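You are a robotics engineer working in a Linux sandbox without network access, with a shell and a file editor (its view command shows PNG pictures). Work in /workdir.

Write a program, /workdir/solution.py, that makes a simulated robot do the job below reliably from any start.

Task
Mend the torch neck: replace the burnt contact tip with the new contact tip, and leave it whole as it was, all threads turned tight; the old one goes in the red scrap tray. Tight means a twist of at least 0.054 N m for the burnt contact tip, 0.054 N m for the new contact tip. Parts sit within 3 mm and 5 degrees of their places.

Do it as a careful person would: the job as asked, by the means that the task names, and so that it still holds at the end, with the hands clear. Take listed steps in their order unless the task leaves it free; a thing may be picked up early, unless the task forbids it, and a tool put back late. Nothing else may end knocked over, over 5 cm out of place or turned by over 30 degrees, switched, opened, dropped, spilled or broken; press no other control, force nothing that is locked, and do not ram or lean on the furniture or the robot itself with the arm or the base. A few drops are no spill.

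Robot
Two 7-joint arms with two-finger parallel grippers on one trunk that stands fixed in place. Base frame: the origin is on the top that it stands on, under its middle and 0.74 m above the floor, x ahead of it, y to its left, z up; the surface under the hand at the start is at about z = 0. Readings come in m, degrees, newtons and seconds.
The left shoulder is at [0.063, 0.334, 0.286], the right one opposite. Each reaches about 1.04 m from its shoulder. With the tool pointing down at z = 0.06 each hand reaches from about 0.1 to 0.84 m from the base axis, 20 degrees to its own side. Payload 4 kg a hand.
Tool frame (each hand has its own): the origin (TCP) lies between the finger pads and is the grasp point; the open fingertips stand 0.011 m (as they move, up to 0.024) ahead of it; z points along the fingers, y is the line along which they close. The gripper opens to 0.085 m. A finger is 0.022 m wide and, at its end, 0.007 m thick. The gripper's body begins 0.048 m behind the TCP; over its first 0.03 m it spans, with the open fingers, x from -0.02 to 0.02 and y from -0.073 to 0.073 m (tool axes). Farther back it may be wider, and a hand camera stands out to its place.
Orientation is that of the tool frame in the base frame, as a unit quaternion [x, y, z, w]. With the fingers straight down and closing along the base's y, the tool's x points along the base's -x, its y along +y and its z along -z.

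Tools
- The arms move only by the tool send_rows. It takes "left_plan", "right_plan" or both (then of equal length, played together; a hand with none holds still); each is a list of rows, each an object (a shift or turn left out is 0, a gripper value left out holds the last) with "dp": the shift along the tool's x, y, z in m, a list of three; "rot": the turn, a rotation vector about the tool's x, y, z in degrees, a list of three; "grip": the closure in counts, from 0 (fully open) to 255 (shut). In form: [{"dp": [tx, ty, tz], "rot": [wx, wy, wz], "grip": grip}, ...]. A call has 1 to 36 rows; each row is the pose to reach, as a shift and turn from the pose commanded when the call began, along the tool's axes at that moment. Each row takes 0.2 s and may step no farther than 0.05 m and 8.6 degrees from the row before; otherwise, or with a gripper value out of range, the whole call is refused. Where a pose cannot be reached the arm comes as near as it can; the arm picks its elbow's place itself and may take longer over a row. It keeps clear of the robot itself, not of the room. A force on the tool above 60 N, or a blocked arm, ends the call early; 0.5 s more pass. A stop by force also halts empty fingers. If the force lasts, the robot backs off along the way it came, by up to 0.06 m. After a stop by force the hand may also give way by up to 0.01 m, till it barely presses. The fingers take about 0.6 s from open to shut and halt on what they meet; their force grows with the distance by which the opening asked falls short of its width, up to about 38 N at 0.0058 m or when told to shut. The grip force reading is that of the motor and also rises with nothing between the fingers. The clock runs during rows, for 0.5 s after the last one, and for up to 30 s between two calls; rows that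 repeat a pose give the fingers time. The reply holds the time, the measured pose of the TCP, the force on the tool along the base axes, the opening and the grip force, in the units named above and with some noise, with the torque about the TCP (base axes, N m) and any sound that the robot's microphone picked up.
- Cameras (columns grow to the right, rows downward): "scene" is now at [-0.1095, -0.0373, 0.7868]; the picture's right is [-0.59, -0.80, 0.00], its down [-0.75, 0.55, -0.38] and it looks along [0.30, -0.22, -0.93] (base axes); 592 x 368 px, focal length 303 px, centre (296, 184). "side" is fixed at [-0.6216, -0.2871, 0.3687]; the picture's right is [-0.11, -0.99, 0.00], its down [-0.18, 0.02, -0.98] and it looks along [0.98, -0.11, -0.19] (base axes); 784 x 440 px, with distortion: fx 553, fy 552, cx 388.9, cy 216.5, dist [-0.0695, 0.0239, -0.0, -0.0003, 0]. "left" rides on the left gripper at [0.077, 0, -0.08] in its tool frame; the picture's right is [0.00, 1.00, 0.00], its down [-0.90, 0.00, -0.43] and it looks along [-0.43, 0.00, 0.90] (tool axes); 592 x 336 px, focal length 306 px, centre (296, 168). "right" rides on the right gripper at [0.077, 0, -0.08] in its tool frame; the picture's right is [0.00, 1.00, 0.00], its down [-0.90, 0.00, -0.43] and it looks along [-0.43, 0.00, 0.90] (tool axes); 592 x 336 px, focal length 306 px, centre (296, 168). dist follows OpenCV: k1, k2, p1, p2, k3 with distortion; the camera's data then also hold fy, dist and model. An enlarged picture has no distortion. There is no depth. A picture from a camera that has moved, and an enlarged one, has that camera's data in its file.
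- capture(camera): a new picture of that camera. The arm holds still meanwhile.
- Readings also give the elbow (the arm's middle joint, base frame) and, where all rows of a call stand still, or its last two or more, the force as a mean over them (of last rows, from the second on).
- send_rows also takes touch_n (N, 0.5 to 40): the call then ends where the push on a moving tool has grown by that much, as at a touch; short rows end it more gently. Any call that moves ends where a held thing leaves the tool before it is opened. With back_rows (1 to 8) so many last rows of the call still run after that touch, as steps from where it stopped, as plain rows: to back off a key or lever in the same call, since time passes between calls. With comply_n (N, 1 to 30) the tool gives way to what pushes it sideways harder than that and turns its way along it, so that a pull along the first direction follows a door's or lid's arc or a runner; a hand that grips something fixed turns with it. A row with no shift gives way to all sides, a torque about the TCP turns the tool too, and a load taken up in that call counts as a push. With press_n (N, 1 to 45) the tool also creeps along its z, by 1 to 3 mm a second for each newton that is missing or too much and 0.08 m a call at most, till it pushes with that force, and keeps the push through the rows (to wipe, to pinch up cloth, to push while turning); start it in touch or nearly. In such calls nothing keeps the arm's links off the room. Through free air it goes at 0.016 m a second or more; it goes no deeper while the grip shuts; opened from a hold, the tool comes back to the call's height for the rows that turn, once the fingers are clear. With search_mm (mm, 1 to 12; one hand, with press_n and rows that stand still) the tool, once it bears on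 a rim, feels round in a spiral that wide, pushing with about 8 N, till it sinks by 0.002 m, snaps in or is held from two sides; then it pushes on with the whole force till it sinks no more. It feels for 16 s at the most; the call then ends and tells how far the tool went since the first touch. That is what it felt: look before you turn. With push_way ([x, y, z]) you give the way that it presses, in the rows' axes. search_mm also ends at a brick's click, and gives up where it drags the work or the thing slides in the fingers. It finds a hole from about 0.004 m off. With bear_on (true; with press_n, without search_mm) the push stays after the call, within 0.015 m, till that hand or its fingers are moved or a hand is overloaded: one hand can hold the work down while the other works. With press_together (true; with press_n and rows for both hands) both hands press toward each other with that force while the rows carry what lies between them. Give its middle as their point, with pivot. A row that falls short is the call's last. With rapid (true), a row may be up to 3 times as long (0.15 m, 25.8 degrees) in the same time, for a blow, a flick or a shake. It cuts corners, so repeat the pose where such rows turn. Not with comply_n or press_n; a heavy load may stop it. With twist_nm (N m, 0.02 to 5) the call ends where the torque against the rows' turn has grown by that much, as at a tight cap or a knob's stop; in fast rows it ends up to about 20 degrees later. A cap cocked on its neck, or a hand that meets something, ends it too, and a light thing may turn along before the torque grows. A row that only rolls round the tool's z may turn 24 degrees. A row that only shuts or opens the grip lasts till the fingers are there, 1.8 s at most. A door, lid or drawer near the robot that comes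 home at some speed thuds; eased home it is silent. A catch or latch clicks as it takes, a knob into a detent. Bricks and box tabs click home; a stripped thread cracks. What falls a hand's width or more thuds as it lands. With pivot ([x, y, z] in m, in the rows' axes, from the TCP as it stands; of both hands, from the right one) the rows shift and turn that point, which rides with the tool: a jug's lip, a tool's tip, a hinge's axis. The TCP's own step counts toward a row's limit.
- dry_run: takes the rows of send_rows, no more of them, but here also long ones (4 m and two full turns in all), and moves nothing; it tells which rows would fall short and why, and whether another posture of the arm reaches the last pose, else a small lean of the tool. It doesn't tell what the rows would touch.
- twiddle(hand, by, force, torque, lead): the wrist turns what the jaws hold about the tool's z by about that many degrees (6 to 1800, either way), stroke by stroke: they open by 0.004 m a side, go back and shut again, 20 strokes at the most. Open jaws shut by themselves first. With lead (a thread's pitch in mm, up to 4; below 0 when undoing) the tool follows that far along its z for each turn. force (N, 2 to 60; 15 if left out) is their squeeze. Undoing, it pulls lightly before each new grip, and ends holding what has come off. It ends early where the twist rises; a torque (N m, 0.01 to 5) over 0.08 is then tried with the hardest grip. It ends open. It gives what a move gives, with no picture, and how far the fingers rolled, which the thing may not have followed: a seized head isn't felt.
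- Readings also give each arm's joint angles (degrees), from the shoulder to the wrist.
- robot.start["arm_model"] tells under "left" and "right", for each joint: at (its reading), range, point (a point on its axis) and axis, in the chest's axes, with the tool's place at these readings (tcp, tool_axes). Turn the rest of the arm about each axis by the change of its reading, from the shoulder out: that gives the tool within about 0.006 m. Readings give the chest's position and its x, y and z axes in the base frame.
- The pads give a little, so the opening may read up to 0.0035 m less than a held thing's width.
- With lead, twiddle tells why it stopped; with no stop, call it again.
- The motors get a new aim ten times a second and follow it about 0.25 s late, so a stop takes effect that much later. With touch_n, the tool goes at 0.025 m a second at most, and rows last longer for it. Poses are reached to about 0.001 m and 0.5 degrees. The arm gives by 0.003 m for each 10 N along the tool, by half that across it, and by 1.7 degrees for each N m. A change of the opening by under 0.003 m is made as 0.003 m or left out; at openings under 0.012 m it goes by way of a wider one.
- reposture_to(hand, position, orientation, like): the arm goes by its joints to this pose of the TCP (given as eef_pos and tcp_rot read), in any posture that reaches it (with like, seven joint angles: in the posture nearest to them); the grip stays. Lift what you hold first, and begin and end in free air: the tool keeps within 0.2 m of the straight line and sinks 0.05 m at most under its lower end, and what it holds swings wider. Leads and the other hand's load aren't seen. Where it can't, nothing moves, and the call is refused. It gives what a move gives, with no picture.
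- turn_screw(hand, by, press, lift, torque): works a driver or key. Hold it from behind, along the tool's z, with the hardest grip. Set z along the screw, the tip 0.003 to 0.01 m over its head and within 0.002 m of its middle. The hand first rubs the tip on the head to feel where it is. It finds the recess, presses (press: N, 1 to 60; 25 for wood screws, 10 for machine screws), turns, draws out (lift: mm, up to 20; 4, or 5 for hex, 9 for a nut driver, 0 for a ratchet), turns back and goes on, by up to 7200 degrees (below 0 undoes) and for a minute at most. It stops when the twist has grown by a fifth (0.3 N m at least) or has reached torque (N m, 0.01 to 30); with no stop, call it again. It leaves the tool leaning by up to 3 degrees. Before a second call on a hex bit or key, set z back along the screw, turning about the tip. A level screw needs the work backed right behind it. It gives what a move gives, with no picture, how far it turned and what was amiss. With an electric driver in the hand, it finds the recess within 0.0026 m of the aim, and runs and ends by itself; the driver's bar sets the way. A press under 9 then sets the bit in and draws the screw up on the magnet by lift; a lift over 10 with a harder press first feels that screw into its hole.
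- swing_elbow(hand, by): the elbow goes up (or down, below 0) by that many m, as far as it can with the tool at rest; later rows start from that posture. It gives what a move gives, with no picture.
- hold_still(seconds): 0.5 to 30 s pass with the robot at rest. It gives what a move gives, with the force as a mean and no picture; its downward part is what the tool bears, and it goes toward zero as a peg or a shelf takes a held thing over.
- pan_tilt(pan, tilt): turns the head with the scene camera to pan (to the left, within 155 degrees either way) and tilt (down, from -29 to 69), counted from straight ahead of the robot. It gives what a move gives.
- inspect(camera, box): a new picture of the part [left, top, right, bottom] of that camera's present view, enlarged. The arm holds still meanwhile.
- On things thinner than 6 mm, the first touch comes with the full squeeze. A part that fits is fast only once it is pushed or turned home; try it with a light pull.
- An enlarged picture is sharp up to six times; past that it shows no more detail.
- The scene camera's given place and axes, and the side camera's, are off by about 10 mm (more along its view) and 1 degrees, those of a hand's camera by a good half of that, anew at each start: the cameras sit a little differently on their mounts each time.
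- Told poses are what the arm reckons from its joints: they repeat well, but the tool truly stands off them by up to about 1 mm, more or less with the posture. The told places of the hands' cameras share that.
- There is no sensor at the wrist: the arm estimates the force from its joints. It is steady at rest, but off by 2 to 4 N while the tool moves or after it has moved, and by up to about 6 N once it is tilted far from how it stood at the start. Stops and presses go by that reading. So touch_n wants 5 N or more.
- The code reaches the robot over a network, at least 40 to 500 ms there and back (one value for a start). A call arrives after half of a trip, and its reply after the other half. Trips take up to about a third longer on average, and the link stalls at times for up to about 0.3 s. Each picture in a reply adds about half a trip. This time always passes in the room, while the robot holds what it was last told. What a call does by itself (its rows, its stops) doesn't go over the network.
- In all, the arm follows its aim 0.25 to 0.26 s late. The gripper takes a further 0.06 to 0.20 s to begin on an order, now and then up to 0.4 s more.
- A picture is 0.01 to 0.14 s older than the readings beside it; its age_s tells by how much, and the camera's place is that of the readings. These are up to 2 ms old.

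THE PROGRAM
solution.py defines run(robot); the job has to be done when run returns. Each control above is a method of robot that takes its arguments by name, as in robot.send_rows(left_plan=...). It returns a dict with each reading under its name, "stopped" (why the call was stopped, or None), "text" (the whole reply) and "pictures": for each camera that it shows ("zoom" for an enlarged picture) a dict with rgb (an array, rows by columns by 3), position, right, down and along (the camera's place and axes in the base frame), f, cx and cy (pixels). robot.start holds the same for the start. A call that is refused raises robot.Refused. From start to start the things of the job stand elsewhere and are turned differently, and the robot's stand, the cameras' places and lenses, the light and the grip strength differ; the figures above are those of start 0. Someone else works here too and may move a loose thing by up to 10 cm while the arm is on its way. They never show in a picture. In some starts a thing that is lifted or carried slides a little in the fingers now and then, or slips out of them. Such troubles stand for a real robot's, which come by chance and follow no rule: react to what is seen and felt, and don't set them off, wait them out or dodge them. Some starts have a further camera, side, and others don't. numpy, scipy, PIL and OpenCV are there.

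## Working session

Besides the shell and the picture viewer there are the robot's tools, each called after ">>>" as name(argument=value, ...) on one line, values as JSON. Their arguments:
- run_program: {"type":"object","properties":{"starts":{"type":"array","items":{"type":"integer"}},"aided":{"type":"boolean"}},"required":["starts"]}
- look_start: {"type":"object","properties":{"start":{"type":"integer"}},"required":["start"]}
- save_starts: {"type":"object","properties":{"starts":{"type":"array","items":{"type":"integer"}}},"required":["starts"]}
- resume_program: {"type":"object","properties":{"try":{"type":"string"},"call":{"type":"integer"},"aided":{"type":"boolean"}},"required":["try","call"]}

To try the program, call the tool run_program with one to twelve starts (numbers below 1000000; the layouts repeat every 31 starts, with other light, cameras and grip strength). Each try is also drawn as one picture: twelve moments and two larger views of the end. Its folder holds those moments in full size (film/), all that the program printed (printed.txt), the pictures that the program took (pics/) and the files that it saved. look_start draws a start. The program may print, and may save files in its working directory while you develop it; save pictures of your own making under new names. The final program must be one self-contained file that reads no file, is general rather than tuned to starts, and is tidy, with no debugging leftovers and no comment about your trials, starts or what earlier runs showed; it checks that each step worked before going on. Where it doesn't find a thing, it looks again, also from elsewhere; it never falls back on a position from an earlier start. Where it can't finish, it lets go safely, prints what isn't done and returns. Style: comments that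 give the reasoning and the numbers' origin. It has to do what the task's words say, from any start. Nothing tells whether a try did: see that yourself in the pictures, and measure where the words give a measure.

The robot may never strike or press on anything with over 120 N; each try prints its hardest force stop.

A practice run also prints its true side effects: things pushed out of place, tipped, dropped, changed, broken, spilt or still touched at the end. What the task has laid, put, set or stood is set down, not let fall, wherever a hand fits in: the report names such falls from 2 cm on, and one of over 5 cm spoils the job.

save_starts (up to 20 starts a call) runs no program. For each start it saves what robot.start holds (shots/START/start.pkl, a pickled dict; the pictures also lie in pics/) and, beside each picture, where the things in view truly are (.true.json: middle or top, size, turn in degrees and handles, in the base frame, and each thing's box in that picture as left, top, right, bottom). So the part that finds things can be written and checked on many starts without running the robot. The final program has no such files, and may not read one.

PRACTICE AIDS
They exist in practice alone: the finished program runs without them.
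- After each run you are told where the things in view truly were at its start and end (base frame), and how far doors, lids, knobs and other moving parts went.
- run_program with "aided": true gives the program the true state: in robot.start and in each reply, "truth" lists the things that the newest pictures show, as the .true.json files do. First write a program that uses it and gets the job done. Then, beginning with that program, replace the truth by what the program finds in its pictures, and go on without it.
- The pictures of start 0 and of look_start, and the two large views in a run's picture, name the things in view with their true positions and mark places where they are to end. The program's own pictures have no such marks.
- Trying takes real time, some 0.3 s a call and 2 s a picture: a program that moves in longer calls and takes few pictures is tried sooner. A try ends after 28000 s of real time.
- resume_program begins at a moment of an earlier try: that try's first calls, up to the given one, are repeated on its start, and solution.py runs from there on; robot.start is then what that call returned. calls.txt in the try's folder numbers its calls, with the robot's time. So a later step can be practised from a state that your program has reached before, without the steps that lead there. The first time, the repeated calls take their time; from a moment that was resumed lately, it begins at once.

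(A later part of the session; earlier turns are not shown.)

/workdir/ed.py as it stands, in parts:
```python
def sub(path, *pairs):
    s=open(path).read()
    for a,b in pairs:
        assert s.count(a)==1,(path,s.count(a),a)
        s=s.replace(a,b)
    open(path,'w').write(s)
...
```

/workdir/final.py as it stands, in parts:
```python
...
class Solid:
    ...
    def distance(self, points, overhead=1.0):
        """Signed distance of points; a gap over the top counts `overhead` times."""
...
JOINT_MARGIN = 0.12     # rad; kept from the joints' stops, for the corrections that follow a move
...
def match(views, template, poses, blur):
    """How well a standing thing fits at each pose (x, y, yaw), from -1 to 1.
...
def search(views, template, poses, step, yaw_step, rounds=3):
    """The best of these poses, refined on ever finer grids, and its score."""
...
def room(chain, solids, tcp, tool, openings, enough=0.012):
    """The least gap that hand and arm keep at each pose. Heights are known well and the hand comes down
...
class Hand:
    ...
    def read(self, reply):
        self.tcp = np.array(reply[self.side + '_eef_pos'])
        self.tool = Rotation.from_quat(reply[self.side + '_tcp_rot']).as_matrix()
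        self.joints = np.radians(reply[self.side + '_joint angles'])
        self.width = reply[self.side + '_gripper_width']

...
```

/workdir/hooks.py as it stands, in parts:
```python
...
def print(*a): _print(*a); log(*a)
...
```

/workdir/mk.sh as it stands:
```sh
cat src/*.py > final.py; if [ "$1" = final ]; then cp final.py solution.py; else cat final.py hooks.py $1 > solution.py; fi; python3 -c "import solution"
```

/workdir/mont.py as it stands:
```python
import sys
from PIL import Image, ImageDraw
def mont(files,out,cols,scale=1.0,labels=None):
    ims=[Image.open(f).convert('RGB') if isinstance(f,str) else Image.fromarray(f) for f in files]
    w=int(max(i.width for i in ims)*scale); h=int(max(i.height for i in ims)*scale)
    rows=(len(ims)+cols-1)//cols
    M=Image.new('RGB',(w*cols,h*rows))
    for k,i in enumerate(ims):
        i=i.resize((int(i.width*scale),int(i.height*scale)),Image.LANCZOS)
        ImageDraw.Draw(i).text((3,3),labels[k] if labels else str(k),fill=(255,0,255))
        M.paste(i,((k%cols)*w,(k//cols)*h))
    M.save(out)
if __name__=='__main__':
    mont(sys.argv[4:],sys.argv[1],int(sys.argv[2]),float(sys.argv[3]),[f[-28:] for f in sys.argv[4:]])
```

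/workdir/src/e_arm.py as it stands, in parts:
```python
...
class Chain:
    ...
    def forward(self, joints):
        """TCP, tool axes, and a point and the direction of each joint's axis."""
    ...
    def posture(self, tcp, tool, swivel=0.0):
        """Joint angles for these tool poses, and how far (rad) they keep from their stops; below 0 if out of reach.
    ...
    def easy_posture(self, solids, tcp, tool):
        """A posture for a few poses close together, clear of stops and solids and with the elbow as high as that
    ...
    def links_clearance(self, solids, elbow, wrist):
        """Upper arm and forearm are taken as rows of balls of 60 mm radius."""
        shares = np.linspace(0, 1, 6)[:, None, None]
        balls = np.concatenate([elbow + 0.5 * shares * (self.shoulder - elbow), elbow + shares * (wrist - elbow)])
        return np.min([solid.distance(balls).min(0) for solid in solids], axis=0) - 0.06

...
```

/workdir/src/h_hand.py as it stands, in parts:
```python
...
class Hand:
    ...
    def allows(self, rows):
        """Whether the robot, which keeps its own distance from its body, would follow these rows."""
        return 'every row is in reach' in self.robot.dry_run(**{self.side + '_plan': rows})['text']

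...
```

```bash
cd /workdir && sh mk.sh && python3 mont.py o.png 2 0.85 $(ls runs/082_start718935/pics/*.png | tail -4); ls runs/082_start718935/pics/*.png | tail -5; sed -n 1,140p src/i_scout.py
```

```text
runs/082_start718935/pics/191_scene.png
runs/082_start718935/pics/193_scene.png
runs/082_start718935/pics/195_scene.png
runs/082_start718935/pics/196_side.png


# ---------------------------------------------------------------- looking round

class Scout:
    """Keeps what is known of the bench up to date, with the head's camera and the working hand's."""

    def __init__(self, robot):
        self.robot, self.bench, self.hand = robot, Bench(), None
        self.chains = {side: Chain(robot.start, side) for side in ('left', 'right')}
        self.scene_tint = None

    # ---- the workplace

    def arm_solids(self, side, reply):
        return self.chains[side].solids(np.radians(reply[side + '_joint angles']), reply[side + '_gripper_width'])

    def scene_view(self, picture, reply):
        if self.scene_tint is None:
            self.scene_tint = bench_tint(picture)
        view = View(picture, self.scene_tint)
        arms = self.arm_solids('left', reply) + self.arm_solids('right', reply)
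        view.screens = [solid.grown(0.006) for solid in POLE + arms]
        return view

    def scene_views(self, pan, around=None):
        """The head's picture with this pan, and an enlarged one round a point.

        The head's camera is off by up to 3 cm, and differently with each pan; the clamp shows by how much."""
        reply = self.robot.pan_tilt(pan=float(np.clip(pan, -150, 150)), tilt=68)    # the head's stops are at 155 and 69
        views = [self.scene_view(self.robot.capture(camera='scene')['pictures']['scene'], reply)]
        if around is not None:
            zoom = self.robot.inspect(camera='scene', box=views[0].window(around, 0.24))
            views.append(self.scene_view(zoom['pictures']['zoom'], reply))
        clamp = self.bench.clamp
        if clamp is not None:
            seen, score = search(views, clamp_template, pose_grid(clamp, 0.056, 0.008, clamp[2:]), 0.008, 2)
            for view in views if score > 0.25 else ():
                view.position += (clamp - seen) * [1, 1, 0]
        return views

    def survey(self):
        bench, start = self.bench, self.robot.start
        clamp = find_clamp([self.scene_view(start['pictures']['scene'], start)])
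        for pan in (0, -50, 50, -100, 100):
            if clamp is None:
                clamp = find_clamp(self.scene_views(pan))
        if clamp is None:
            raise Setback("didn't find the torch neck in its clamp")

        # An arm can't point down within 0.25 m of its own shoulder, so the farther one works.
        side, idle = ('left', 'right') if clamp[1] < 0 else ('right', 'left')
        self.hand = Hand(self.robot, side, bench)
        bench.robot = POLE + HEAD + self.arm_solids(idle, self.park(idle))
        pan = pan_toward(clamp)
        ahead = self.scene_views(pan, clamp * [1, 1, 0])
        closer = find_clamp(ahead)
        bench.clamp = clamp if closer is None else closer
        views = self.scene_views(pan + 70) + self.scene_views(pan - 70) + ahead
        bench.leaflet, bench.tray = find_leaflet(views[:3], bench.clamp), find_tray(views)
        bench.wall_off(self.arm_solids(side, start))    # for the first move; the bench's edge is mapped after that
        bench.parts[NOZZLE] = NOZZLE.standing(bench.clamp, NOZZLE_SEAT)
        bench.overviews = views

    def park(self, side):
        """Turns the idle arm out to its own side, upper arm upright, so that it is slim and out of the way.
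        Should it meet something, it goes back to where it was."""
        before = list(self.robot.start[side + '_joint angles'])
        for joints in ([-90, 8, 0, 97, 0, 75, before[6]], before):
            tcp, tool, _, _ = self.chains[side].forward(np.radians(joints))
            with contextlib.suppress(self.robot.Refused):
                reply = self.robot.reposture_to(hand=side, position=list(tcp[0]), like=joints,
                                                orientation=list(Rotation.from_matrix(tool[0]).as_quat()))
                if not reply['stopped']:
                    return reply
        return self.robot.hold_still(seconds=0.5)

    def calibrate(self):
        """Measures the clamp and the hand camera's mount together, then the things round the clamp."""
        bench, hand = self.bench, self.hand
        torch, overviews, close_ups = bench.clamp * [1, 1, 0], [], []
        # A little toward its own shoulder, the open hand has more room beside the idle arm.
        foot = torch + 0.03 * level(bearing(hand.chain.shoulder - torch))
        tool, span = hand.begin_turn(foot + 0.29 * UP, foot + 0.29 * UP, FULL_OPENING, (130, -130, 90, -90, 60, -60))
        # Two heights tell the camera's error along its view. At the lower, the fingertips clear the nozzle by 5 cm.
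        for share, height in ((0, 0.29), (0.5, 0.21), (1, 0.29)):
            if share:
                hand.go(foot + height * UP, turn(UP, share * span) @ tool)
            overviews.append(hand.overview(calibrated=False))
            close_ups.append(hand.close_up(torch + 0.06 * UP, 0.095, calibrated=False))
        near = pose_grid(bench.clamp, 0.024, 0.008, bench.clamp[2] + np.array([-5, 0, 5]))
        error, clamp, support = fit_camera_and_clamp(close_ups, search(close_ups, clamp_template, near, 0.008, 5)[0])
        if support < 0.6:
            raise Setback("couldn't measure the clamp")
        hand.camera_error = error

        shift = (clamp - bench.clamp) * [1, 1, 0]
        for view in bench.overviews:
            view.position += shift
        overviews = [view.remounted(error) for view in overviews]
        bench.clamp, bench.overviews = clamp, bench.overviews + overviews
        bench.parts = {part: part.standing(clamp, part.seat) for part in (NOZZLE, OLD_TIP)}
        bench.holder, bench.tray = find_holder(overviews), find_tray(bench.overviews)
        if bench.leaflet is not None:
            bench.leaflet = fit_leaflet(overviews, bench.leaflet + shift)
        bench.map_spots(hand.chain.column)

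    # ---- loose things

    def look_round(self, hints, centre, reach):
        """Yields places with the hand camera's picture of each: the hints first, then the bench round the centre.
        That begins 12 cm out, just past where someone may have moved a thing."""
        bench = self.bench

        def places():
            yield from hints
            unseen = bench.spots
            while len(unseen):
                spot = unseen[np.argmin(np.abs(np.linalg.norm(unseen - centre, axis=1) - 0.12))]
                unseen = unseen[np.linalg.norm(unseen - spot, axis=1) > 0.7 * reach]
                yield spot

        for spot in itertools.islice(places(), 16):
            try:
                self.hand.look_at(spot, reach)
            except NoWay:
                continue
            overview = self.hand.overview()
            if bench.holder is None:
                bench.holder = find_holder([overview])
            if bench.leaflet is not None:   # it is so light that a part that falls against it shifts it
                bench.leaflet = fit_leaflet([overview], bench.leaflet)
            tray = find_tray([overview])    # it is loose, and may have been moved
            if tray is not None and overview.shows(place(rectangle(*TRAY_HALF, 0, 0.02), tray)).mean() > 0.7:
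                bench.tray = tray
            yield spot, overview

    def locate_tray(self, last=None):
        centre = (self.bench.clamp if last is None else last) * [1, 1, 0]
        for _, overview in self.look_round([] if last is None else [centre], centre, 0.3):
```

View /workdir/o.png

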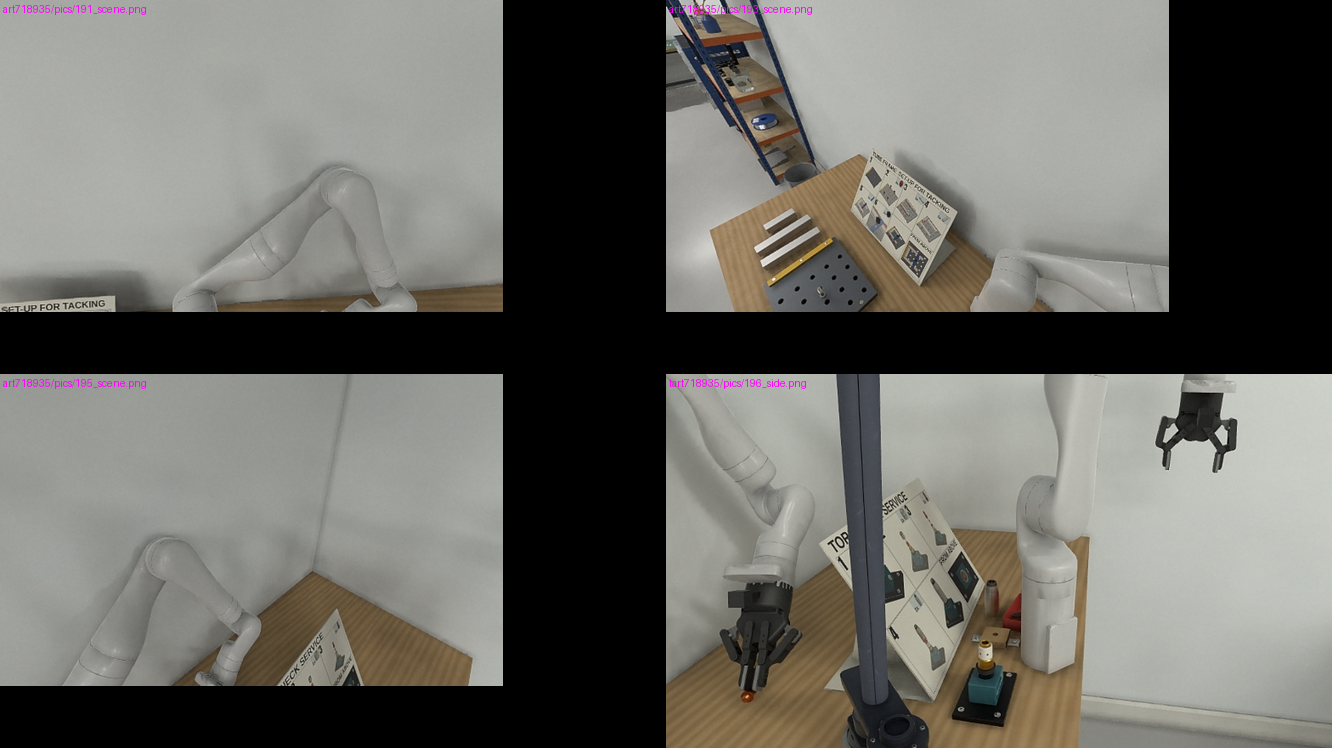

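>>> run_program(starts=[718935], aided=true)

```text
start 718935: the program ran to its end; ended at 646 s after 228 calls; force stops 0; side effects: none; picture: runs/083_start718935/film.png
truly, at the start (base frame, m): new contact tip middle [0.052, -0.108, 0.008], turned -165.0 degrees; torch nozzle middle [0.025, -0.18, 0.103], turned -45.0 degrees; scrap top [0.181, -0.388, 0.004], turned -53.0 degrees; leaflet middle [0.278, -0.175, 0.133], turned -43.0 degrees; red scrap tray middle [0.181, -0.388, 0.013], turned -53.0 degrees
truly, at the end (base frame, m): new contact tip middle [0.025, -0.18, 0.119], turned -153.0 degrees; torch nozzle middle [0.025, -0.18, 0.103], turned -45.0 degrees; leaflet middle [0.278, -0.175, 0.133], turned -43.0 degrees; red scrap tray middle [0.181, -0.389, 0.013], turned -53.0 degrees
The torch neck is mended.
END 645.6 s 227 calls 1 refused; cpu 36 | wall 0.428 spots 2126 leaf [-1.  0.] 0.4 tray [-2. -0.] holder [-1. -0.] turn it has come off its th laid neck [ 0.1  0.7 -0. ] rise new 4.0 turn the twist at the wrist rise new 0.4 rise noz 0.2
```

```bash
cd /workdir && grep -h -o "wall [0-9.]* spots [0-9]*" runs/0[67][0-9]_start*/printed.txt runs/08*/printed.txt | awk '{print $2}' | sort -n | tr '\n' ' '; echo; grep -n "repos" runs/083_start718935/log.txt | cut -c1-150 | sed -n 25,60p; cat fake.py | head -40; cat > solution.py <<'E'
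def run(robot):
    print('\n'.join(l for l in robot.start['text'].split('\n') if not l.startswith(('right', 'chest', 'head'))))
E
```

```text
0.358 0.360 0.360 0.360 0.361 0.361 0.361 0.362 0.362 0.364 0.364 0.364 0.365 0.365 0.370 0.370 0.370 0.372 0.372 0.379 0.387 0.393 0.393 0.394 0.394 0.394 0.394 0.394 0.396 0.398 0.400 0.402 0.402 0.405 0.407 0.408 0.408 0.408 0.409 0.409 0.409 0.410 0.410 0.410 0.415 0.415 0.415 0.415 0.415 0.428 
139:  [108] 321s repos 0  [ 0.0967 -0.123   0.1973] [10.8  4.2 34.2] w 0.0559 F [1.3, 0.3, -0.1] q [  84   33    1   82   -4   76 -116]
140:  [109] 328s repos 0  [ 0.1024 -0.1399  0.1965] [  1.6   1.3 -89. ] w 0.0559 F [1.6, 0.8, -0.5] q [82 29 -3 89  0 64  4]
141:  [110] 332s repos 0  [ 0.0556 -0.1134  0.0678] [   5.1    2.4 -160.3] w 0.0559 F [0.7, 0.4, -0.7] q [ 90  39   2 100  -5  46  75]
153:  [118] 348s repos 0  [ 0.0526 -0.0635  0.2445] [  18.1   -2.6 -154.4] w 0.042 F [1.9, -0.1, 0.3] q [91 28 -2 84  2 86 61]
154:  [119] 351s repos 0  [0.1092 0.2204 0.2448] [  32.4    1.4 -134.7] w 0.042 F [2.1, -0.5, 1.6] q [ 79   5   1 124   5  83  55]
155:  [120] 354s repos 0  [0.0991 0.1635 0.0709] [  19.3   12.5 -107.3] w 0.042 F [2.9, -0.1, 0.1] q [ 67  28  -2 135  -6  39  44]
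167:  [129] 368s repos 0  [0.1221 0.1653 0.1033] [  18.5   12.  -132. ] w 0.0559 F [0.9, -0.6, -0.3] q [ 61  22  -4 133  -2  47  69]
168:  [130] 370s repos 0  [0.1381 0.1277 0.1323] [  10.2   10.1 -143.8] w 0.0559 F [1.7, 1.2, -0.2] q [ 64  15   2 130  -6  48  86]
169:  [131] 373s repos 0  [0.1302 0.1413 0.1205] [  12.4   12.8 -179.8] w 0.0559 F [1.7, 0.0, -0.3] q [ 58  18  -4 131  -5  48 122]
181:  [137] 381s repos 0  [0.1794 0.2284 0.1588] [  20.9   16.4 -145.2] w 0.026 F [1.1, -0.2, 0.3] q [ 52  15   8 129   2  62 100]
182:  [138] 392s repos 0  [0.1056 0.1278 0.1554] [ 3.4 39.7 92.8] w 0.026 F [2.1, 0.0, -1.7] q [  57   25   20  127  -30   69 -108]
183:  [139] 396s repos 0  [0.1369 0.1554 0.0524] [  3.8  47.8 175.4] w 0.026 F [1.4, -0.9, -0.3] q [  54   51   30  124  -40   69 -164]
196:  [149] 414s repos 0  [0.1061 0.1273 0.1559] [ 3.7 39.6 92.8] w 0.012 F [1.5, -0.1, -1.3] q [  56   25   19  127  -29   69 -109]
197:  REFUSED reposture_to it found no way there; nothing moved [0.18  0.228 0.159] [ 52.  15.   8. 129.   2.  62. 100.]
199:  [151] 422s repos 0  [0.1389 0.1541 0.303 ] [13.6  9.1 26.3] w 0.012 F [0.9, 0.5, -0.6] q [ 75  -3  12 112  -1  86 -89]
200:  [152] 425s repos 0  [ 0.0669 -0.1212  0.3029] [ 11.4  33.5 -20.8] w 0.012 F [2.5, 0.4, 0.3] q [ 74  34   5  71 -30  99 -46]
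201:  [153] 427s repos 0  [ 0.0432 -0.1852  0.169 ] [  8.5  49.3 -10. ] w 0.012 F [0.7, 0.2, 0.0] q [ 69  52   1  71 -42  89 -45]
221:  [166] 442s repos 0  [ 0.0149 -0.1336  0.2084] [ 13.6  35.8 -18. ] w 0.026 F [1.3, -0.9, -1.3] q [ 77  41   2  79 -32  86 -47]
222:  [167] 445s repos 0  [ 0.0498 -0.1651  0.2081] [ 6.3 15.1  6.5] w 0.026 F [1.7, -0.5, -0.4] q [ 83  35   2  78 -15  76 -83]
223:  [168] 447s repos 0  [ 0.0245 -0.1813  0.1818] [ -0.1   0.1 -10. ] w 0.026 F [2.6, 0.4, -1.3] q [ 94  34   1  84  -1  62 -83]
231:  [171] 451s repos 0  [ 0.0344 -0.1103  0.2613] [-1.7  0.6 -8.8] w 0.026 F [0.3, 1.4, -0.9] q [ 93  19   1  92  -1  67 -84]
232:  [172] 458s repos 0  [-0.0058 -0.1621  0.261 ] [  -2.7   -0.2 -131.9] w 0.026 F [0.3, 0.0, 0.2] q [96 26 -3 82  2 70 33]
233:  [173] 459s repos 0  [ 0.0247 -0.1816  0.1848] [   0.1    0.  -139.9] w 0.026 F [1.4, 0.1, -0.1] q [92 34 -3 83  2 63 45]
255:  [195] 582s repos 0  [-0.0264 -0.1677  0.2106] [  1.8   6.6 160.6] w 0.026 F [0.0, -0.1, -0.7] q [ 70  40 -46  81  22  70  83]
256:  [196] 585s repos 0  [-0.0346 -0.1807  0.2113] [  1.9   6.  173.6] w 0.026 F [0.7, 0.9, -1.4] q [ 87  35 -17  78   3  69  84]
257:  [197] 586s repos 0  [ 0.0239 -0.1813  0.1816] [  0.    0.2 179.9] w 0.026 F [-0.1, 0.5, -0.3] q [93 34 -1 84  0 62 86]
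270:  [201] 592s repos 0  [ 0.1314 -0.0897  0.2962] [  -4.6    6.8 -158.4] w 0.0437 F [0.3, 0.8, -0.5] q [74 15 -1 92 -8 71 86]
271:  [202] 596s repos 0  [ 0.3079 -0.3091  0.2962] [  -8.3    2.4 -124.7] w 0.0439 F [0.8, 1.3, -0.7] q [66 55  0 22 -6 97 58]
272:  [203] 598s repos 0  [ 0.2237 -0.3124  0.1232] [   0.1    0.1 -120.2] w 0.0439 F [0.7, 0.4, 0.2] q [76 58  2 45 -2 76 45]
280:  [211] 616s repos 0  [ 0.2874 -0.2193  0.2938] [  -4.7   -4.7 -113.4] w 0.0295 F [0.4, 1.7, -1.7] q [70 36  2 59  2 79 45]
281:  [212] 617s repos 0  [ 0.0974 -0.1545  0.2887] [   2.2    1.7 -129.8] w 0.0295 F [0.9, 0.5, -0.9] q [85 27  1 75 -2 81 46]
282:  [213] 619s repos 0  [ 0.0238 -0.1814  0.212 ] [   0.2    0.1 -140.1] w 0.0295 F [1.8, 0.8, -1.3] q [92 32 -2 80  1 68 45]
290:  [222] 640s repos 0  [ 0.025  -0.1817  0.1867] [   0.1    0.  -140.1] w 0.0439 F [0.6, 0.6, -0.6] q [93 34 -2 83  1 63 46]
298:  [225] 643s repos 0  [ 0.0283 -0.1601  0.2629] [   3.6   -0.4 -140.2] w 0.0439 F [1.5, 0.1, -1.0] q [92 30 -3 75  2 79 45]
299:  [226] 644s repos 0  [ 0.0244 -0.1806  0.2704] [   0.    -0.1 -139.9] w 0.0439 F [1.6, 1.1, -0.6] q [94 29  0 74  0 77 46]
300:  [227] 646s repos 0  [ 0.0239 -0.1811  0.2703] [  -0.1   -0.1 -139.9] w 0.0439 F [1.8, 1.0, -0.8] q [94 29  0 74  0 77 46]
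from t11 import *
import io,contextlib as cl_
class Fake:
    class Refused(Exception): pass
    def __init__(s,start,K):
        s.start,s.K=start,K; s.q=np.radians(start['left_joint angles']); s.w=.085; s.job=None; s.legs=0; s.dist=0
        s.tcp,s.tool=(x[0] for x in K.forward(s.q)[:2])
    def reply(s,stopped=None,text=''):
        return {'stopped':stopped,'text':text,'left_eef_pos':list(s.tcp),'left_tcp_rot':list(Rotation.from_matrix(s.tool).as_quat()),'left_joint angles':list(np.degrees(s.q)),'left_gripper_width':s.w}
    def hold_still(s,seconds): return s.reply()
    def reposture_to(s,hand,position,orientation,like):
        s.dist+=np.abs(np.radians(like)-s.q).max(); s.legs+=1
        s.q=np.radians(like); s.tcp=np.array(position); s.tool=Rotation.from_quat(orientation).as_matrix(); return s.reply()
    def ends(s,plan):
        return np.array([s.tcp+s.tool@r.get('dp',[0,0,0]) for r in plan]),np.array([s.tool@Rotation.from_rotvec(r.get('rot',[0,0,0]),degrees=True).as_matrix() for r in plan])
    def dry_run(s,left_plan):
        q,sl=s.K.posture(*s.ends(left_plan),s.q[2]); return {'text':'every row is in reach' if sl.min()>0 else 'no'}
    def send_rows(s,left_plan,**o):
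        assert len(left_plan)<=36
        if 'grip' in left_plan[-1]:
            g=left_plan[-1]['grip']; s.w=.085*(1-g/255) if g<255 else s.next_w; return s.reply()
        P,R=s.ends(left_plan); s.tcp,s.tool=P[-1],R[-1]; st=None; h=s.job.hand
        if 'touch_n' in o and h.part:
            h.tcp,h.tool=s.tcp,s.tool; pose=h.part_pose(); low=min(x.skin(.003)[:,2].min() for x in h.part.solids_at(pose))
            fl=s.job.bench.floor_at(pose[0][None]*[1,1,0])[0] if not s.job.bench.over_neck(pose) else {NOZZLE:NOZZLE_SEAT}.get(h.part,TIP_LOOSE)
            if low<fl: s.tcp=s.tcp+(fl-low)*UP; st='touch'
        q,sl=s.K.posture(s.tcp[None],s.tool[None],s.q[2])
        if sl[0]<0: print('   !! slide out of reach',np.degrees(q[0]).round())
        s.q=q[0]; return s.reply(st)
    def twiddle(s,hand,by,lead,**o):
        s.tool=s.tool@turn(UP,by); q,sl=s.K.posture(s.tcp[None],s.tool[None],s.q[2]); s.q=q[0]; s.spans.append(by)
        return s.reply(None,'fingers rolled: 100 stopped: come off its thread rose to the torque')
def simulate(s,tip=None,seed=0,verbose=False,prepare=None):
    rng=np.random.default_rng(seed); K,b=bench_of(s); st=pickle.load(open(f'shots/{s%31}/start.pkl','rb'))
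    robot=Fake(st,K); robot.spans=[]; job=Job(robot); robot.job=job; sc=job.scout; job.bench=sc.bench=b; sc.hand=hand=Hand(robot,'left',b); notes=[]
    true={NEW_TIP:tip or tips[s],NOZZLE:NOZZLE.standing(b.clamp,NOZZLE_SEAT),OLD_TIP:OLD_TIP.standing(b.clamp,TIP_SEAT)}
    b.parts[NOZZLE]=true[NOZZLE]; b.parts[OLD_TIP]=true[OLD_TIP]
    class V: 
        def __init__(v): v.position=hand.tcp+hand.tool@CAMERA_PLACE
    def locate(part):
```

>>> resume_program(try="081_start718935", call=146, aided=true)

```text
start 718935: the program ran to its end; ended at 390 s after 0 calls; force stops 0; side effects: none; picture: runs/084_start718935/film.png
truly, at the start (base frame, m): new contact tip middle [0.052, -0.108, 0.008], turned -165.0 degrees; torch nozzle middle [0.025, -0.18, 0.103], turned -45.0 degrees; scrap top [0.181, -0.388, 0.004], turned -53.0 degrees; leaflet middle [0.278, -0.175, 0.133], turned -43.0 degrees; red scrap tray middle [0.181, -0.388, 0.013], turned -53.0 degrees
truly, at the end (base frame, m): gas diffuser middle [0.025, -0.18, 0.091], turned -45.0 degrees; new contact tip middle [0.173, 0.16, 0.008], turned -126.0 degrees; torch nozzle middle [0.244, -0.33, 0.039], turned -25.0 degrees; leaflet middle [0.278, -0.175, 0.133], turned -43.0 degrees; red scrap tray middle [0.181, -0.388, 0.013], turned -53.0 degrees
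time_s: 389.8
left_eef_pos: [0.2141, 0.1348, 0.052]
left_tcp_rot: [0.24, 0.879, 0.11, -0.397]
left_ft_force: [1.8, 0.4, 1.1]
left_mean force: [1.72, 0.42, 1.04]
left_moment: [0.03, 0.0, 0.14]
left_gripper_width: 0.026
left_grasp_force: 0.1
left_joint angles: [30.8, 54.8, -16.5, 100.7, 1.8, 73.6, 162.9]
left_elbow: [0.3569, 0.1588, 0.5299]
```

>>> resume_program(try="081_start718935", call=152, aided=true)

```text
start 718935: the program ran to its end; ended at 399 s after 0 calls; force stops 0; side effects: tn tip is still touched; picture: runs/085_start718935/film.png
truly, at the start (base frame, m): new contact tip middle [0.052, -0.108, 0.008], turned -165.0 degrees; torch nozzle middle [0.025, -0.18, 0.103], turned -45.0 degrees; scrap top [0.181, -0.388, 0.004], turned -53.0 degrees; leaflet middle [0.278, -0.175, 0.133], turned -43.0 degrees; red scrap tray middle [0.181, -0.388, 0.013], turned -53.0 degrees
truly, at the end (base frame, m): gas diffuser middle [0.025, -0.18, 0.091], turned -45.0 degrees; new contact tip middle [0.185, 0.149, 0.023], turned -128.0 degrees; torch nozzle middle [0.244, -0.33, 0.039], turned -25.0 degrees; burnt contact tip middle [0.189, -0.369, 0.012], turned 179.0 degrees; leaflet middle [0.278, -0.175, 0.133], turned -43.0 degrees; red scrap tray middle [0.181, -0.388, 0.013], turned -53.0 degrees
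time_s: 399.0
left_eef_pos: [0.2022, 0.1382, 0.0415]
left_tcp_rot: [0.249, 0.874, 0.111, -0.403]
left_ft_force: [1.9, 0.3, -0.5]
left_mean force: [1.93, 0.28, -0.42]
left_moment: [0.2, 0.07, -0.04]
left_gripper_width: 0.012
left_grasp_force: 37.2
left_joint angles: [27.9, 57.3, -22.3, 102.0, 5.7, 71.7, 158.8]
left_elbow: [0.3739, 0.1698, 0.5149]
the left upper arm leant on something, up to 39 N
hardest press of base, trunk or arm so far: 45 N
```

```bash
cd /workdir && sh mk.sh final
```

```text
(no output)
```

```bash
cd /workdir && cat > t90.py <<'E'
import re,glob,numpy as np
def elbow(q):
    a,b=np.radians(q[:2]); return np.array([.063,.334,.286])+.42*np.array([np.sin(b)*np.cos(a),-np.sin(b)*np.sin(a),np.cos(b)])
rows=[];dr=[]
for f in sorted(glob.glob('runs/0[5-8][0-9]_start*/log.txt')):
    t=open(f).read(); m=re.search(r"\('clamp', array\(\[\s*(\S+),\s*(\S+)\s*,\s*(\S+?)\s*\]",t)
    if not m: continue
    corner=abs(float(m[1].strip(','))-.025)<.01
    n=np.array([.7071,.7071,0]) if corner else np.array([-1,0,0.])
    best=(-1,); ref=None
    for l in t.split('\n'):
        k=re.match(r'\s+\[(\d+)\] \d+s (\w+) .* q \[([-\d\s]+)\]',l)
        if not k: continue
        q=np.array(k[3].split(),float); e=elbow(q)
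        if int(k[1])==1: continue
        if k[2]=='repos': ref=(e,q)
        elif ref is not None and e@n>.28: dr.append((round((e-ref[0])@n,3),round(e@n,3),f[5:-8],k[1],k[2],ref[1].astype(int).tolist(),q.astype(int).tolist()))
        if e@n>best[0]: best=(round(e@n,3),corner,f[5:-8],k[1],k[2],q.astype(int).tolist())
    rows.append(best+('leant' in t,))
print(len(rows))
for c in (True,False):
    for r in sorted([r for r in rows if len(r)>2 and r[1]==c],reverse=True)[:8]: print(r)
print('drift',len(dr))
for d in sorted(dr,reverse=True)[:10]: print(d)
E
python3 t90.py; grep -l "simulate(" t*.py | tr '\n' ' '; grep -n "easy_posture\|\.wall\b" src/*.py; sed -n 40,80p fake.py; grep -n "def room" -A14 src/*.py
```

```text
58
(np.float64(0.359), True, '073_start232', '424', 'send_', [32, 56, -24, 98, 14, 70, 160], False)
(np.float64(0.333), True, '072_start231', '160', 'repos', [30, 29, -32, 110, 30, 82, 162], False)
(np.float64(0.32), True, '072_start232', '223', 'send_', [35, 33, -4, 126, -24, 54, 162], False)
(np.float64(0.307), True, '071_start253', '985', 'repos', [69, -9, 1, 123, -6, 71, 137], False)
(np.float64(0.302), True, '072_start238', '9', 'repos', [41, 48, -7, 36, 6, 97, 137], False)
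(np.float64(0.302), True, '070_start238', '9', 'repos', [41, 48, -7, 36, 6, 97, 137], False)
(np.float64(0.3), True, '070_start232', '116', 'repos', [77, -5, -1, 114, -21, 54, -32], False)
(np.float64(0.292), True, '083_start718935', '151', 'repos', [75, -3, 12, 112, -1, 86, -89], False)
(np.float64(0.034), False, '074_start252', '413', 'repos', [38, -17, 1, 115, -1, 84, 150], False)
(np.float64(0.011), False, '074_start247', '63', 'twidd', [107, 37, 36, 94, -25, 57, -122], False)
(np.float64(0.011), False, '074_start243', '60', 'twidd', [107, 37, 37, 94, -26, 57, -142], False)
(np.float64(0.011), False, '074_start242', '83', 'twidd', [107, 37, 36, 94, -25, 57, -142], False)
(np.float64(0.011), False, '051_start192', '59', 'twidd', [107, 37, 36, 94, -25, 57, -142], False)
(np.float64(0.008), False, '074_start241', '267', 'repos', [68, -27, 0, 124, -11, 84, 50], False)
(np.float64(0.008), False, '071_start252', '61', 'twidd', [106, 38, 36, 93, -25, 58, -142], False)
(np.float64(0.007), False, '072_start249', '78', 'twidd', [106, 37, 36, 94, -25, 57, -122], False)
drift 23
(np.float64(0.026), np.float64(0.359), '073_start232', '424', 'send_', [36, 53, -17, 93, 8, 76, 166], [32, 56, -24, 98, 14, 70, 160])
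(np.float64(0.026), np.float64(0.359), '073_start232', '423', 'send_', [36, 53, -17, 93, 8, 76, 166], [32, 56, -24, 98, 14, 70, 160])
(np.float64(0.025), np.float64(0.358), '073_start232', '425', 'send_', [36, 53, -17, 93, 8, 76, 166], [32, 55, -25, 94, 13, 75, 160])
(np.float64(0.025), np.float64(0.358), '073_start232', '422', 'send_', [36, 53, -17, 93, 8, 76, 166], [32, 55, -24, 95, 13, 74, 160])
(np.float64(0.018), np.float64(0.339), '073_start232', '328', 'send_', [33, 27, -17, 135, 3, 36, 157], [26, 25, -24, 129, 5, 45, 156])
(np.float64(0.012), np.float64(0.332), '073_start232', '327', 'send_', [33, 27, -17, 135, 3, 36, 157], [33, 36, -17, 136, 9, 27, 153])
(np.float64(0.012), np.float64(0.332), '073_start232', '325', 'send_', [33, 27, -17, 135, 3, 36, 157], [33, 36, -17, 136, 9, 27, 153])
(np.float64(0.006), np.float64(0.294), '072_start232', '217', 'send_', [43, 28, -30, 136, -6, 33, 117], [41, 27, -29, 134, -5, 37, 119])
(np.float64(0.005), np.float64(0.29), '070_start231', '155', 'send_', [44, 35, -2, 110, 3, 43, 87], [43, 40, -2, 111, 4, 36, 86])
(np.float64(0.005), np.float64(0.29), '070_start231', '153', 'send_', [44, 35, -2, 110, 3, 43, 87], [43, 40, -2, 111, 4, 36, 86])
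t50.py t73.py t74.py src/e_arm.py:56:    def easy_posture(self, solids, tcp, tool):
src/g_bench.py:9:        self.wall = []
src/g_bench.py:24:        solids = self.robot + self.wall
src/g_bench.py:74:        grid, self.wall = pose_grid(self.clamp, 0.5, 0.01, [0.0]), []
src/g_bench.py:106:        self.wall = [Solid(back * (farthest + 0.5), [0.5, 2, 2], turn(UP, bearing(back)))]
src/g_bench.py:143:        if chain.easy_posture(solids, *hold.at(pose[0], rolled)) is not None:
src/h_hand.py:165:        goal = self.chain.easy_posture(solids, np.array([tcp, then]), np.array([tool, tool]))
    def locate(part):
        b.forget(part)
        if not b.over_neck(true[part]): hand.look_at(true[part][0]*[1,1,0],.22)
        b.parts[part]=true[part]; b.sightings[part]=[V()]
    sc.locate=locate; sc.look_again=lambda p:None; sc.measure_hold=lambda:None; sc.is_bare=lambda p:True; sc.neck_offset=lambda *a:np.zeros(3)
    sc.tray_holds=lambda p:(hand.look_at(b.tray*[1,1,0],.22),True)[1]
    sc.check_tray=lambda *a:b.tray
    hand.overview=lambda **k:None; globals()['find_tray']=lambda v:b.tray; Job.scrap_old_tip.__globals__['find_tray']=lambda v:b.tray
    def rise(part,last): b.parts[part]=part.standing(b.clamp,part.seat); return 0.
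    sc.rise_on_neck=rise
    g=hand.grasp
    def grasp(part,hold):
        robot.next_w=hold.width; notes.append(f'{part.name[:3]}{hold.slant:.0f}'); return g(part,hold)
    hand.grasp=grasp
    r=hand.release
    def release():
        part,pose=hand.part,hand.part_pose(); r()
        if not b.over_neck(pose) and not (part is NOZZLE and upright(pose)):
            if part is NEW_TIP: notes.append(f'@{pose[0][0]:.2f},{pose[0][1]:.2f},h{bearing(pose[1]):.0f},t{angle_between(pose[1],UP)-98:.0f}')
            pose=part.lying(pose[0]+rng.normal(0,.004,3),bearing(pose[1])+rng.normal(0,6),b.floor_at)
        elif part is NOZZLE and not b.over_neck(pose): notes.append(f'@{pose[0][0]:.2f},{pose[0][1]:.2f}')
        true[part]=pose
    hand.release=release
    fails=[0]; go=hand.go
    def go2(*a):
        ok=go(*a); fails[0]+=not ok; return ok
    hand.go=go2
    t=time.time(); out=io.StringIO(); done=0
    with cl_.redirect_stdout(sys.stdout if verbose else out):
        if prepare: steps=prepare(job,true)
        else: steps=(lambda:notes.append(hand.begin_turn(*[b.clamp*[1,1,0]+.29*UP+.03*level(bearing(K.shoulder-b.clamp))]*2,.085,(130,-130,90,-90,60,-60))[1]),job.get_ready,job.take_off_nozzle,job.scrap_old_tip,job.fit_new_tip,job.refit_nozzle,job.stand_clear)
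        for step in steps:
            if not job.attempt(step,5): break
            done+=1
    print(s%31,'OK ' if done==len(steps) else f'FAIL{done}',f'{time.time()-t:.0f}s gofail {fails[0]} legs {robot.legs} {np.degrees(robot.dist)/20:.0f}s',robot.spans,*notes,out.getvalue().replace('\n','|').replace('Setback:','')[:300],flush=True)
if __name__=='__main__':
    S=sorted(load_all(),key=lambda s:s%31)
    for s in S:
        if len(sys.argv)<2 or str(s%31) in sys.argv[1:] or sys.argv[1]==['even','odd'][s%31%2]: simulate(s)
src/f_hold.py:52:def room(chain, solids, tcp, tool, openings, enough=0.012):
src/f_hold.py-53-    """The least gap that hand and arm keep at each pose. Heights are known well and the hand comes down
src/f_hold.py-54-    by feel, so a gap over something's top counts sixfold."""
src/f_hold.py-55-    elbow, wrist, slack = chain.raised_elbow(tcp, tool)
src/f_hold.py-56-    least = np.minimum(np.minimum(0.5 * slack, chain.links_clearance(solids, elbow, wrist) - 0.005), enough)
src/f_hold.py-57-    for opening in openings:
src/f_hold.py-58-        alive = np.flatnonzero(least > -0.005)
src/f_hold.py-59-        gaps = clearance(solids + chain.column, hand_skins(opening), tcp[alive], tool[alive], enough, 6.0)
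src/f_hold.py-60-        least[alive] = np.minimum(least[alive], gaps)
src/f_hold.py-61-    return least
src/f_hold.py-62-
src/f_hold.py-63-
src/f_hold.py-64-def free_grips(chain, solids, part, pose, rng):
src/f_hold.py-65-    """Grips that lift a lying part out of a tight place, best first, as (worth, tcp, tool, hold).
src/f_hold.py-66-
```

```bash
cd /workdir && cp -r src src_bak81 && nproc && (python3 fake.py even > f0_old.txt 2>&1 & python3 fake.py odd > f1_old.txt 2>&1; wait) && python3 - <<'E'
from ed import sub
sub('src/e_arm.py',
('''    def easy_posture(self, solids, tcp, tool):
        """A posture for a few poses close together, clear of stops and solids and with the elbow as high as that
        allows. It is given for the first of them; None if there is none."""
        for swivel in np.radians([0, -15, 15, -30, 30, -45, 45]):
            joints, slack = self.posture(tcp, tool, swivel)
            points = self.forward(joints)[2]
            if slack.min() > JOINT_MARGIN and self.links_clearance(solids, points[:, 3], points[:, 5]).min() > 0.005:
                return joints[0]
''','''    def easy_posture(self, solids, walls, tcp, tool):
        """A posture for a few poses close together, clear of stops and solids and with the elbow as high as that
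        allows. It is given for the first of them; None if there is none.

        In rows the robot picks the elbow's place itself, heedless of the room. So the elbow, 60 mm in radius, keeps
        35 mm more from a wall: what 7 degrees of swivel make of its 0.3 m from the line to the wrist."""
        for swivel in np.radians([0, -15, 15, -30, 30, -45, 45]):
            joints, slack = self.posture(tcp, tool, swivel)
            elbow, wrist = self.forward(joints)[2][:, [3, 5]].transpose(1, 0, 2)
            if (slack.min() > JOINT_MARGIN and self.links_clearance(solids, elbow, wrist).min() > 0.005
                    and all(wall.distance(elbow).min() > 0.095 for wall in walls)):
                return joints[0]
'''))
sub('src/g_bench.py',('chain.easy_posture(solids, *hold','chain.easy_posture(solids, bench.wall, *hold'))
sub('src/h_hand.py',('self.chain.easy_posture(solids, np.array','self.chain.easy_posture(solids, self.bench.wall, np.array'))
E
sh mk.sh && head -12 t11.py && grep -n "def bench_of" -A16 t11.py; cut -c1-150 f0_old.txt f1_old.txt
```

```text
2
from t3 import *
tips=pickle.load(open('tips.pkl','rb')); cal=pickle.load(open('cal.pkl','rb'))
def bench_of(s):
    d=get(s); th=d['truth']; st=pickle.load(open(f'shots/{s%31}/start.pkl','rb')); KL,KR=Chain(st,'left'),Chain(st,'right')
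    T=th['torch nozzle']; b=Bench(); b.clamp=cl=np.array([*T['centre'][:2],T['yaw']]); b.holder=np.array([*(place(np.array([.16,.02,0]),cl)[:2]),cl[2]+90])
    right=KR.solids(np.radians([-90,8,0,97,0,75,0]),.085); b.robot=POLE+HEAD+right; b.tray=np.array([*th['scrap']['top'][:2],th['scrap']['yaw']])
    if 'leaflet' in th:
        L=th['leaflet']; b.leaflet=np.array([*(np.array(L['centre'])-.0965*level(L['yaw']+90))[:2],L['yaw']])
    b.wall_off(KL.solids(np.radians(st['left_joint angles']),.085))
    tint=bench_tint(d['log'][0]['cam']); b.overviews=[View(d['log'][0]['cam'],tint)]+hviews(d,(2,4,6),cal[s][:6])
    b.map_spots(KL.column+KR.column); return KL,b
def plan_img(b,K,extra=(),pts=()):
3:def bench_of(s):
4-    d=get(s); th=d['truth']; st=pickle.load(open(f'shots/{s%31}/start.pkl','rb')); KL,KR=Chain(st,'left'),Chain(st,'right')
5-    T=th['torch nozzle']; b=Bench(); b.clamp=cl=np.array([*T['centre'][:2],T['yaw']]); b.holder=np.array([*(place(np.array([.16,.02,0]),cl)[:2]),cl[2]+90])
6-    right=KR.solids(np.radians([-90,8,0,97,0,75,0]),.085); b.robot=POLE+HEAD+right; b.tray=np.array([*th['scrap']['top'][:2],th['scrap']['yaw']])
7-    if 'leaflet' in th:
8-        L=th['leaflet']; b.leaflet=np.array([*(np.array(L['centre'])-.0965*level(L['yaw']+90))[:2],L['yaw']])
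9-    b.wall_off(KL.solids(np.radians(st['left_joint angles']),.085))
10-    tint=bench_tint(d['log'][0]['cam']); b.overviews=[View(d['log'][0]['cam'],tint)]+hviews(d,(2,4,6),cal[s][:6])
11-    b.map_spots(KL.column+KR.column); return KL,b
12-def plan_img(b,K,extra=(),pts=()):
13-    g=pose_grid([.1,-.15],.45,.003,[0.]); n=int(np.sqrt(len(g))); im=np.full((n,n,3),40,np.uint8)
14-    for z,c in((.3,(90,90,120)),(.1,(130,130,160)),(.003,(200,200,200))):
15-        im[(np.min([q.distance(g+z*UP) for q in b.solids()+K.column],0)<0).reshape(n,n)]=c
16-    px=lambda P:tuple(np.int32((np.array(P[:2])-g[0,:2])/.003))
17-    for p in b.spots: cv2.circle(im,px(p),0,(160,110,40),-1)
18-    for a,e,c in extra: cv2.line(im,px(a),px(e),c,1); cv2.circle(im,px(a),3,c,-1)
19-    return np.ascontiguousarray(im[::-1])
0 OK  17s gofail 0 legs 42 75s [-120, 120] 130 noz0 @0.23,-0.28 bur0 new90 @0.22,-0.20,h120,t-0 new54 noz0 
2 OK  17s gofail 0 legs 47 110s [-120, 120] 130 noz0 @0.08,-0.08 bur0 new121 @0.14,-0.19,h30,t10 new54 noz0 
4 OK  10s gofail 0 legs 41 64s [-150, 150] 130 noz0 @0.19,-0.23 bur0 new74 @0.19,-0.12,h15,t-0 new50 noz0 
6 OK  11s gofail 0 legs 38 75s [-150, 150] 130 noz0 @0.19,-0.23 bur0 new74 @0.18,-0.05,h0,t-0 new50 noz0 
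8 OK  19s gofail 0 legs 44 90s [-120, 120] 130 noz0 @0.08,-0.08 bur0 new102 @0.16,-0.20,h75,t-0 new50 noz0 
10 OK  17s gofail 0 legs 35 68s [-150, 150] 130 noz0 @0.05,-0.10 bur0 new98 @0.21,0.02,h-15,t-0 new50 noz0 
12 OK  16s gofail 0 legs 49 63s [-150, 150] 130 noz0 @0.19,-0.23 bur0 new113 @0.17,-0.05,h30,t-0 new50 noz0 
14 OK  58s gofail 5 legs 57 112s [-120, 120] 130 noz0 @0.23,-0.31 bur0 new90 @0.28,0.09,h-165,t-0 new90 @-0.15,-0.13,h0,t30 new50 noz0 
16 OK  25s gofail 2 legs 42 90s [-120, 120] 130 noz0 @0.12,-0.02 bur0 new96 @0.11,-0.13,h-15,t-0 new54 noz0 
18 OK  15s gofail 0 legs 37 68s [-150, 150] 130 noz0 @0.19,-0.23 bur0 new94 @0.16,-0.03,h-15,t10 new50 noz0 
20 OK  19s gofail 0 legs 44 60s [-120, 120] 130 noz0 @0.09,-0.08 bur0 new97 @0.14,-0.15,h-30,t-0 new50 noz0 
22 OK  19s gofail 0 legs 45 80s [-120, 120] 130 noz0 @0.20,-0.25 bur0 new94 @0.16,-0.08,h-15,t-0 new50 noz0 
24 OK  15s gofail 0 legs 43 71s [-150, 150] 130 noz0 @0.17,-0.18 bur0 new97 @0.19,-0.07,h-0,t-0 new50 noz0 
28 OK  8s gofail 0 legs 39 53s [-120, 120] 130 noz0 @0.01,-0.15 bur0 new50 noz0 
30 OK  9s gofail 0 legs 44 76s [-150, 150] 130 noz0 @0.16,-0.05 bur0 new98 @0.19,-0.16,h0,t10 new50 noz0 
1 OK  10s gofail 0 legs 40 71s [-150, 150] 130 noz0 @0.14,-0.04 bur0 new98 @0.19,-0.14,h0,t10 new50 noz0 
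3 OK  18s gofail 0 legs 49 107s [-120, 120] 130 noz0 @0.12,-0.07 bur0 new90 @0.13,-0.20,h-15,t-0 new54 noz0 
5 OK  17s gofail 0 legs 45 85s [-120, 120] 130 noz0 @0.15,-0.07 bur0 new117 @0.14,-0.18,h-15,t-0 new50 noz0 
7 OK  18s gofail 0 legs 43 73s [-120, 120] 130 noz0 @0.14,-0.18 bur0 new109 @0.24,-0.32,h105,t10 new50 noz0 
9 OK  15s gofail 0 legs 42 83s [-120, 120] 130 noz0 @0.08,-0.08 bur0 new98 @0.14,-0.18,h0,t10 new50 noz0 
11 OK  5s gofail 0 legs 32 32s [-150, 150] 130 noz0 @0.19,-0.23 bur0 new62 noz0 
13 OK  15s gofail 0 legs 42 61s [-120, 120] 130 noz0 @0.21,-0.21 bur0 new116 @0.09,-0.07,h-30,t30 new50 noz0 
15 OK  26s gofail 0 legs 46 76s [-120, 120] 130 noz0 @0.29,0.09 bur0 new90 @0.11,0.16,h-15,t-0 new50 noz0 
17 OK  22s gofail 0 legs 41 63s [-120, 120] 130 noz0 @0.21,-0.32 bur0 new90 @0.13,-0.19,h-15,t-0 new54 noz0 
19 OK  20s gofail 1 legs 42 80s [-120, 120] 130 noz0 @0.08,-0.08 bur0 new108 @0.18,-0.20,h90,t-0 new54 noz0 
21 OK  18s gofail 0 legs 43 79s [-120, 120] 130 noz0 @0.08,-0.08 bur0 new108 @0.14,-0.19,h30,t20 new54 noz0 
23 OK  16s gofail 0 legs 42 62s [-120, 120] 130 noz0 @0.22,-0.22 bur0 new89 @0.10,-0.11,h-15,t-0 new54 noz0 
25 OK  17s gofail 0 legs 47 70s [-150, 150] 130 noz0 @0.19,-0.25 bur0 new107 @0.19,-0.12,h0,t10 new50 noz0 
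27 OK  15s gofail 0 legs 41 59s [-150, 150] 130 noz0 @0.01,-0.15 bur0 new85 @0.17,-0.00,h30,t-0 new50 noz0 
29 OK  18s gofail 0 legs 51 72s [-120, 120] 130 noz0 @0.14,-0.17 bur0 new90 @0.22,-0.32,h90,t10 new54 noz0 
```

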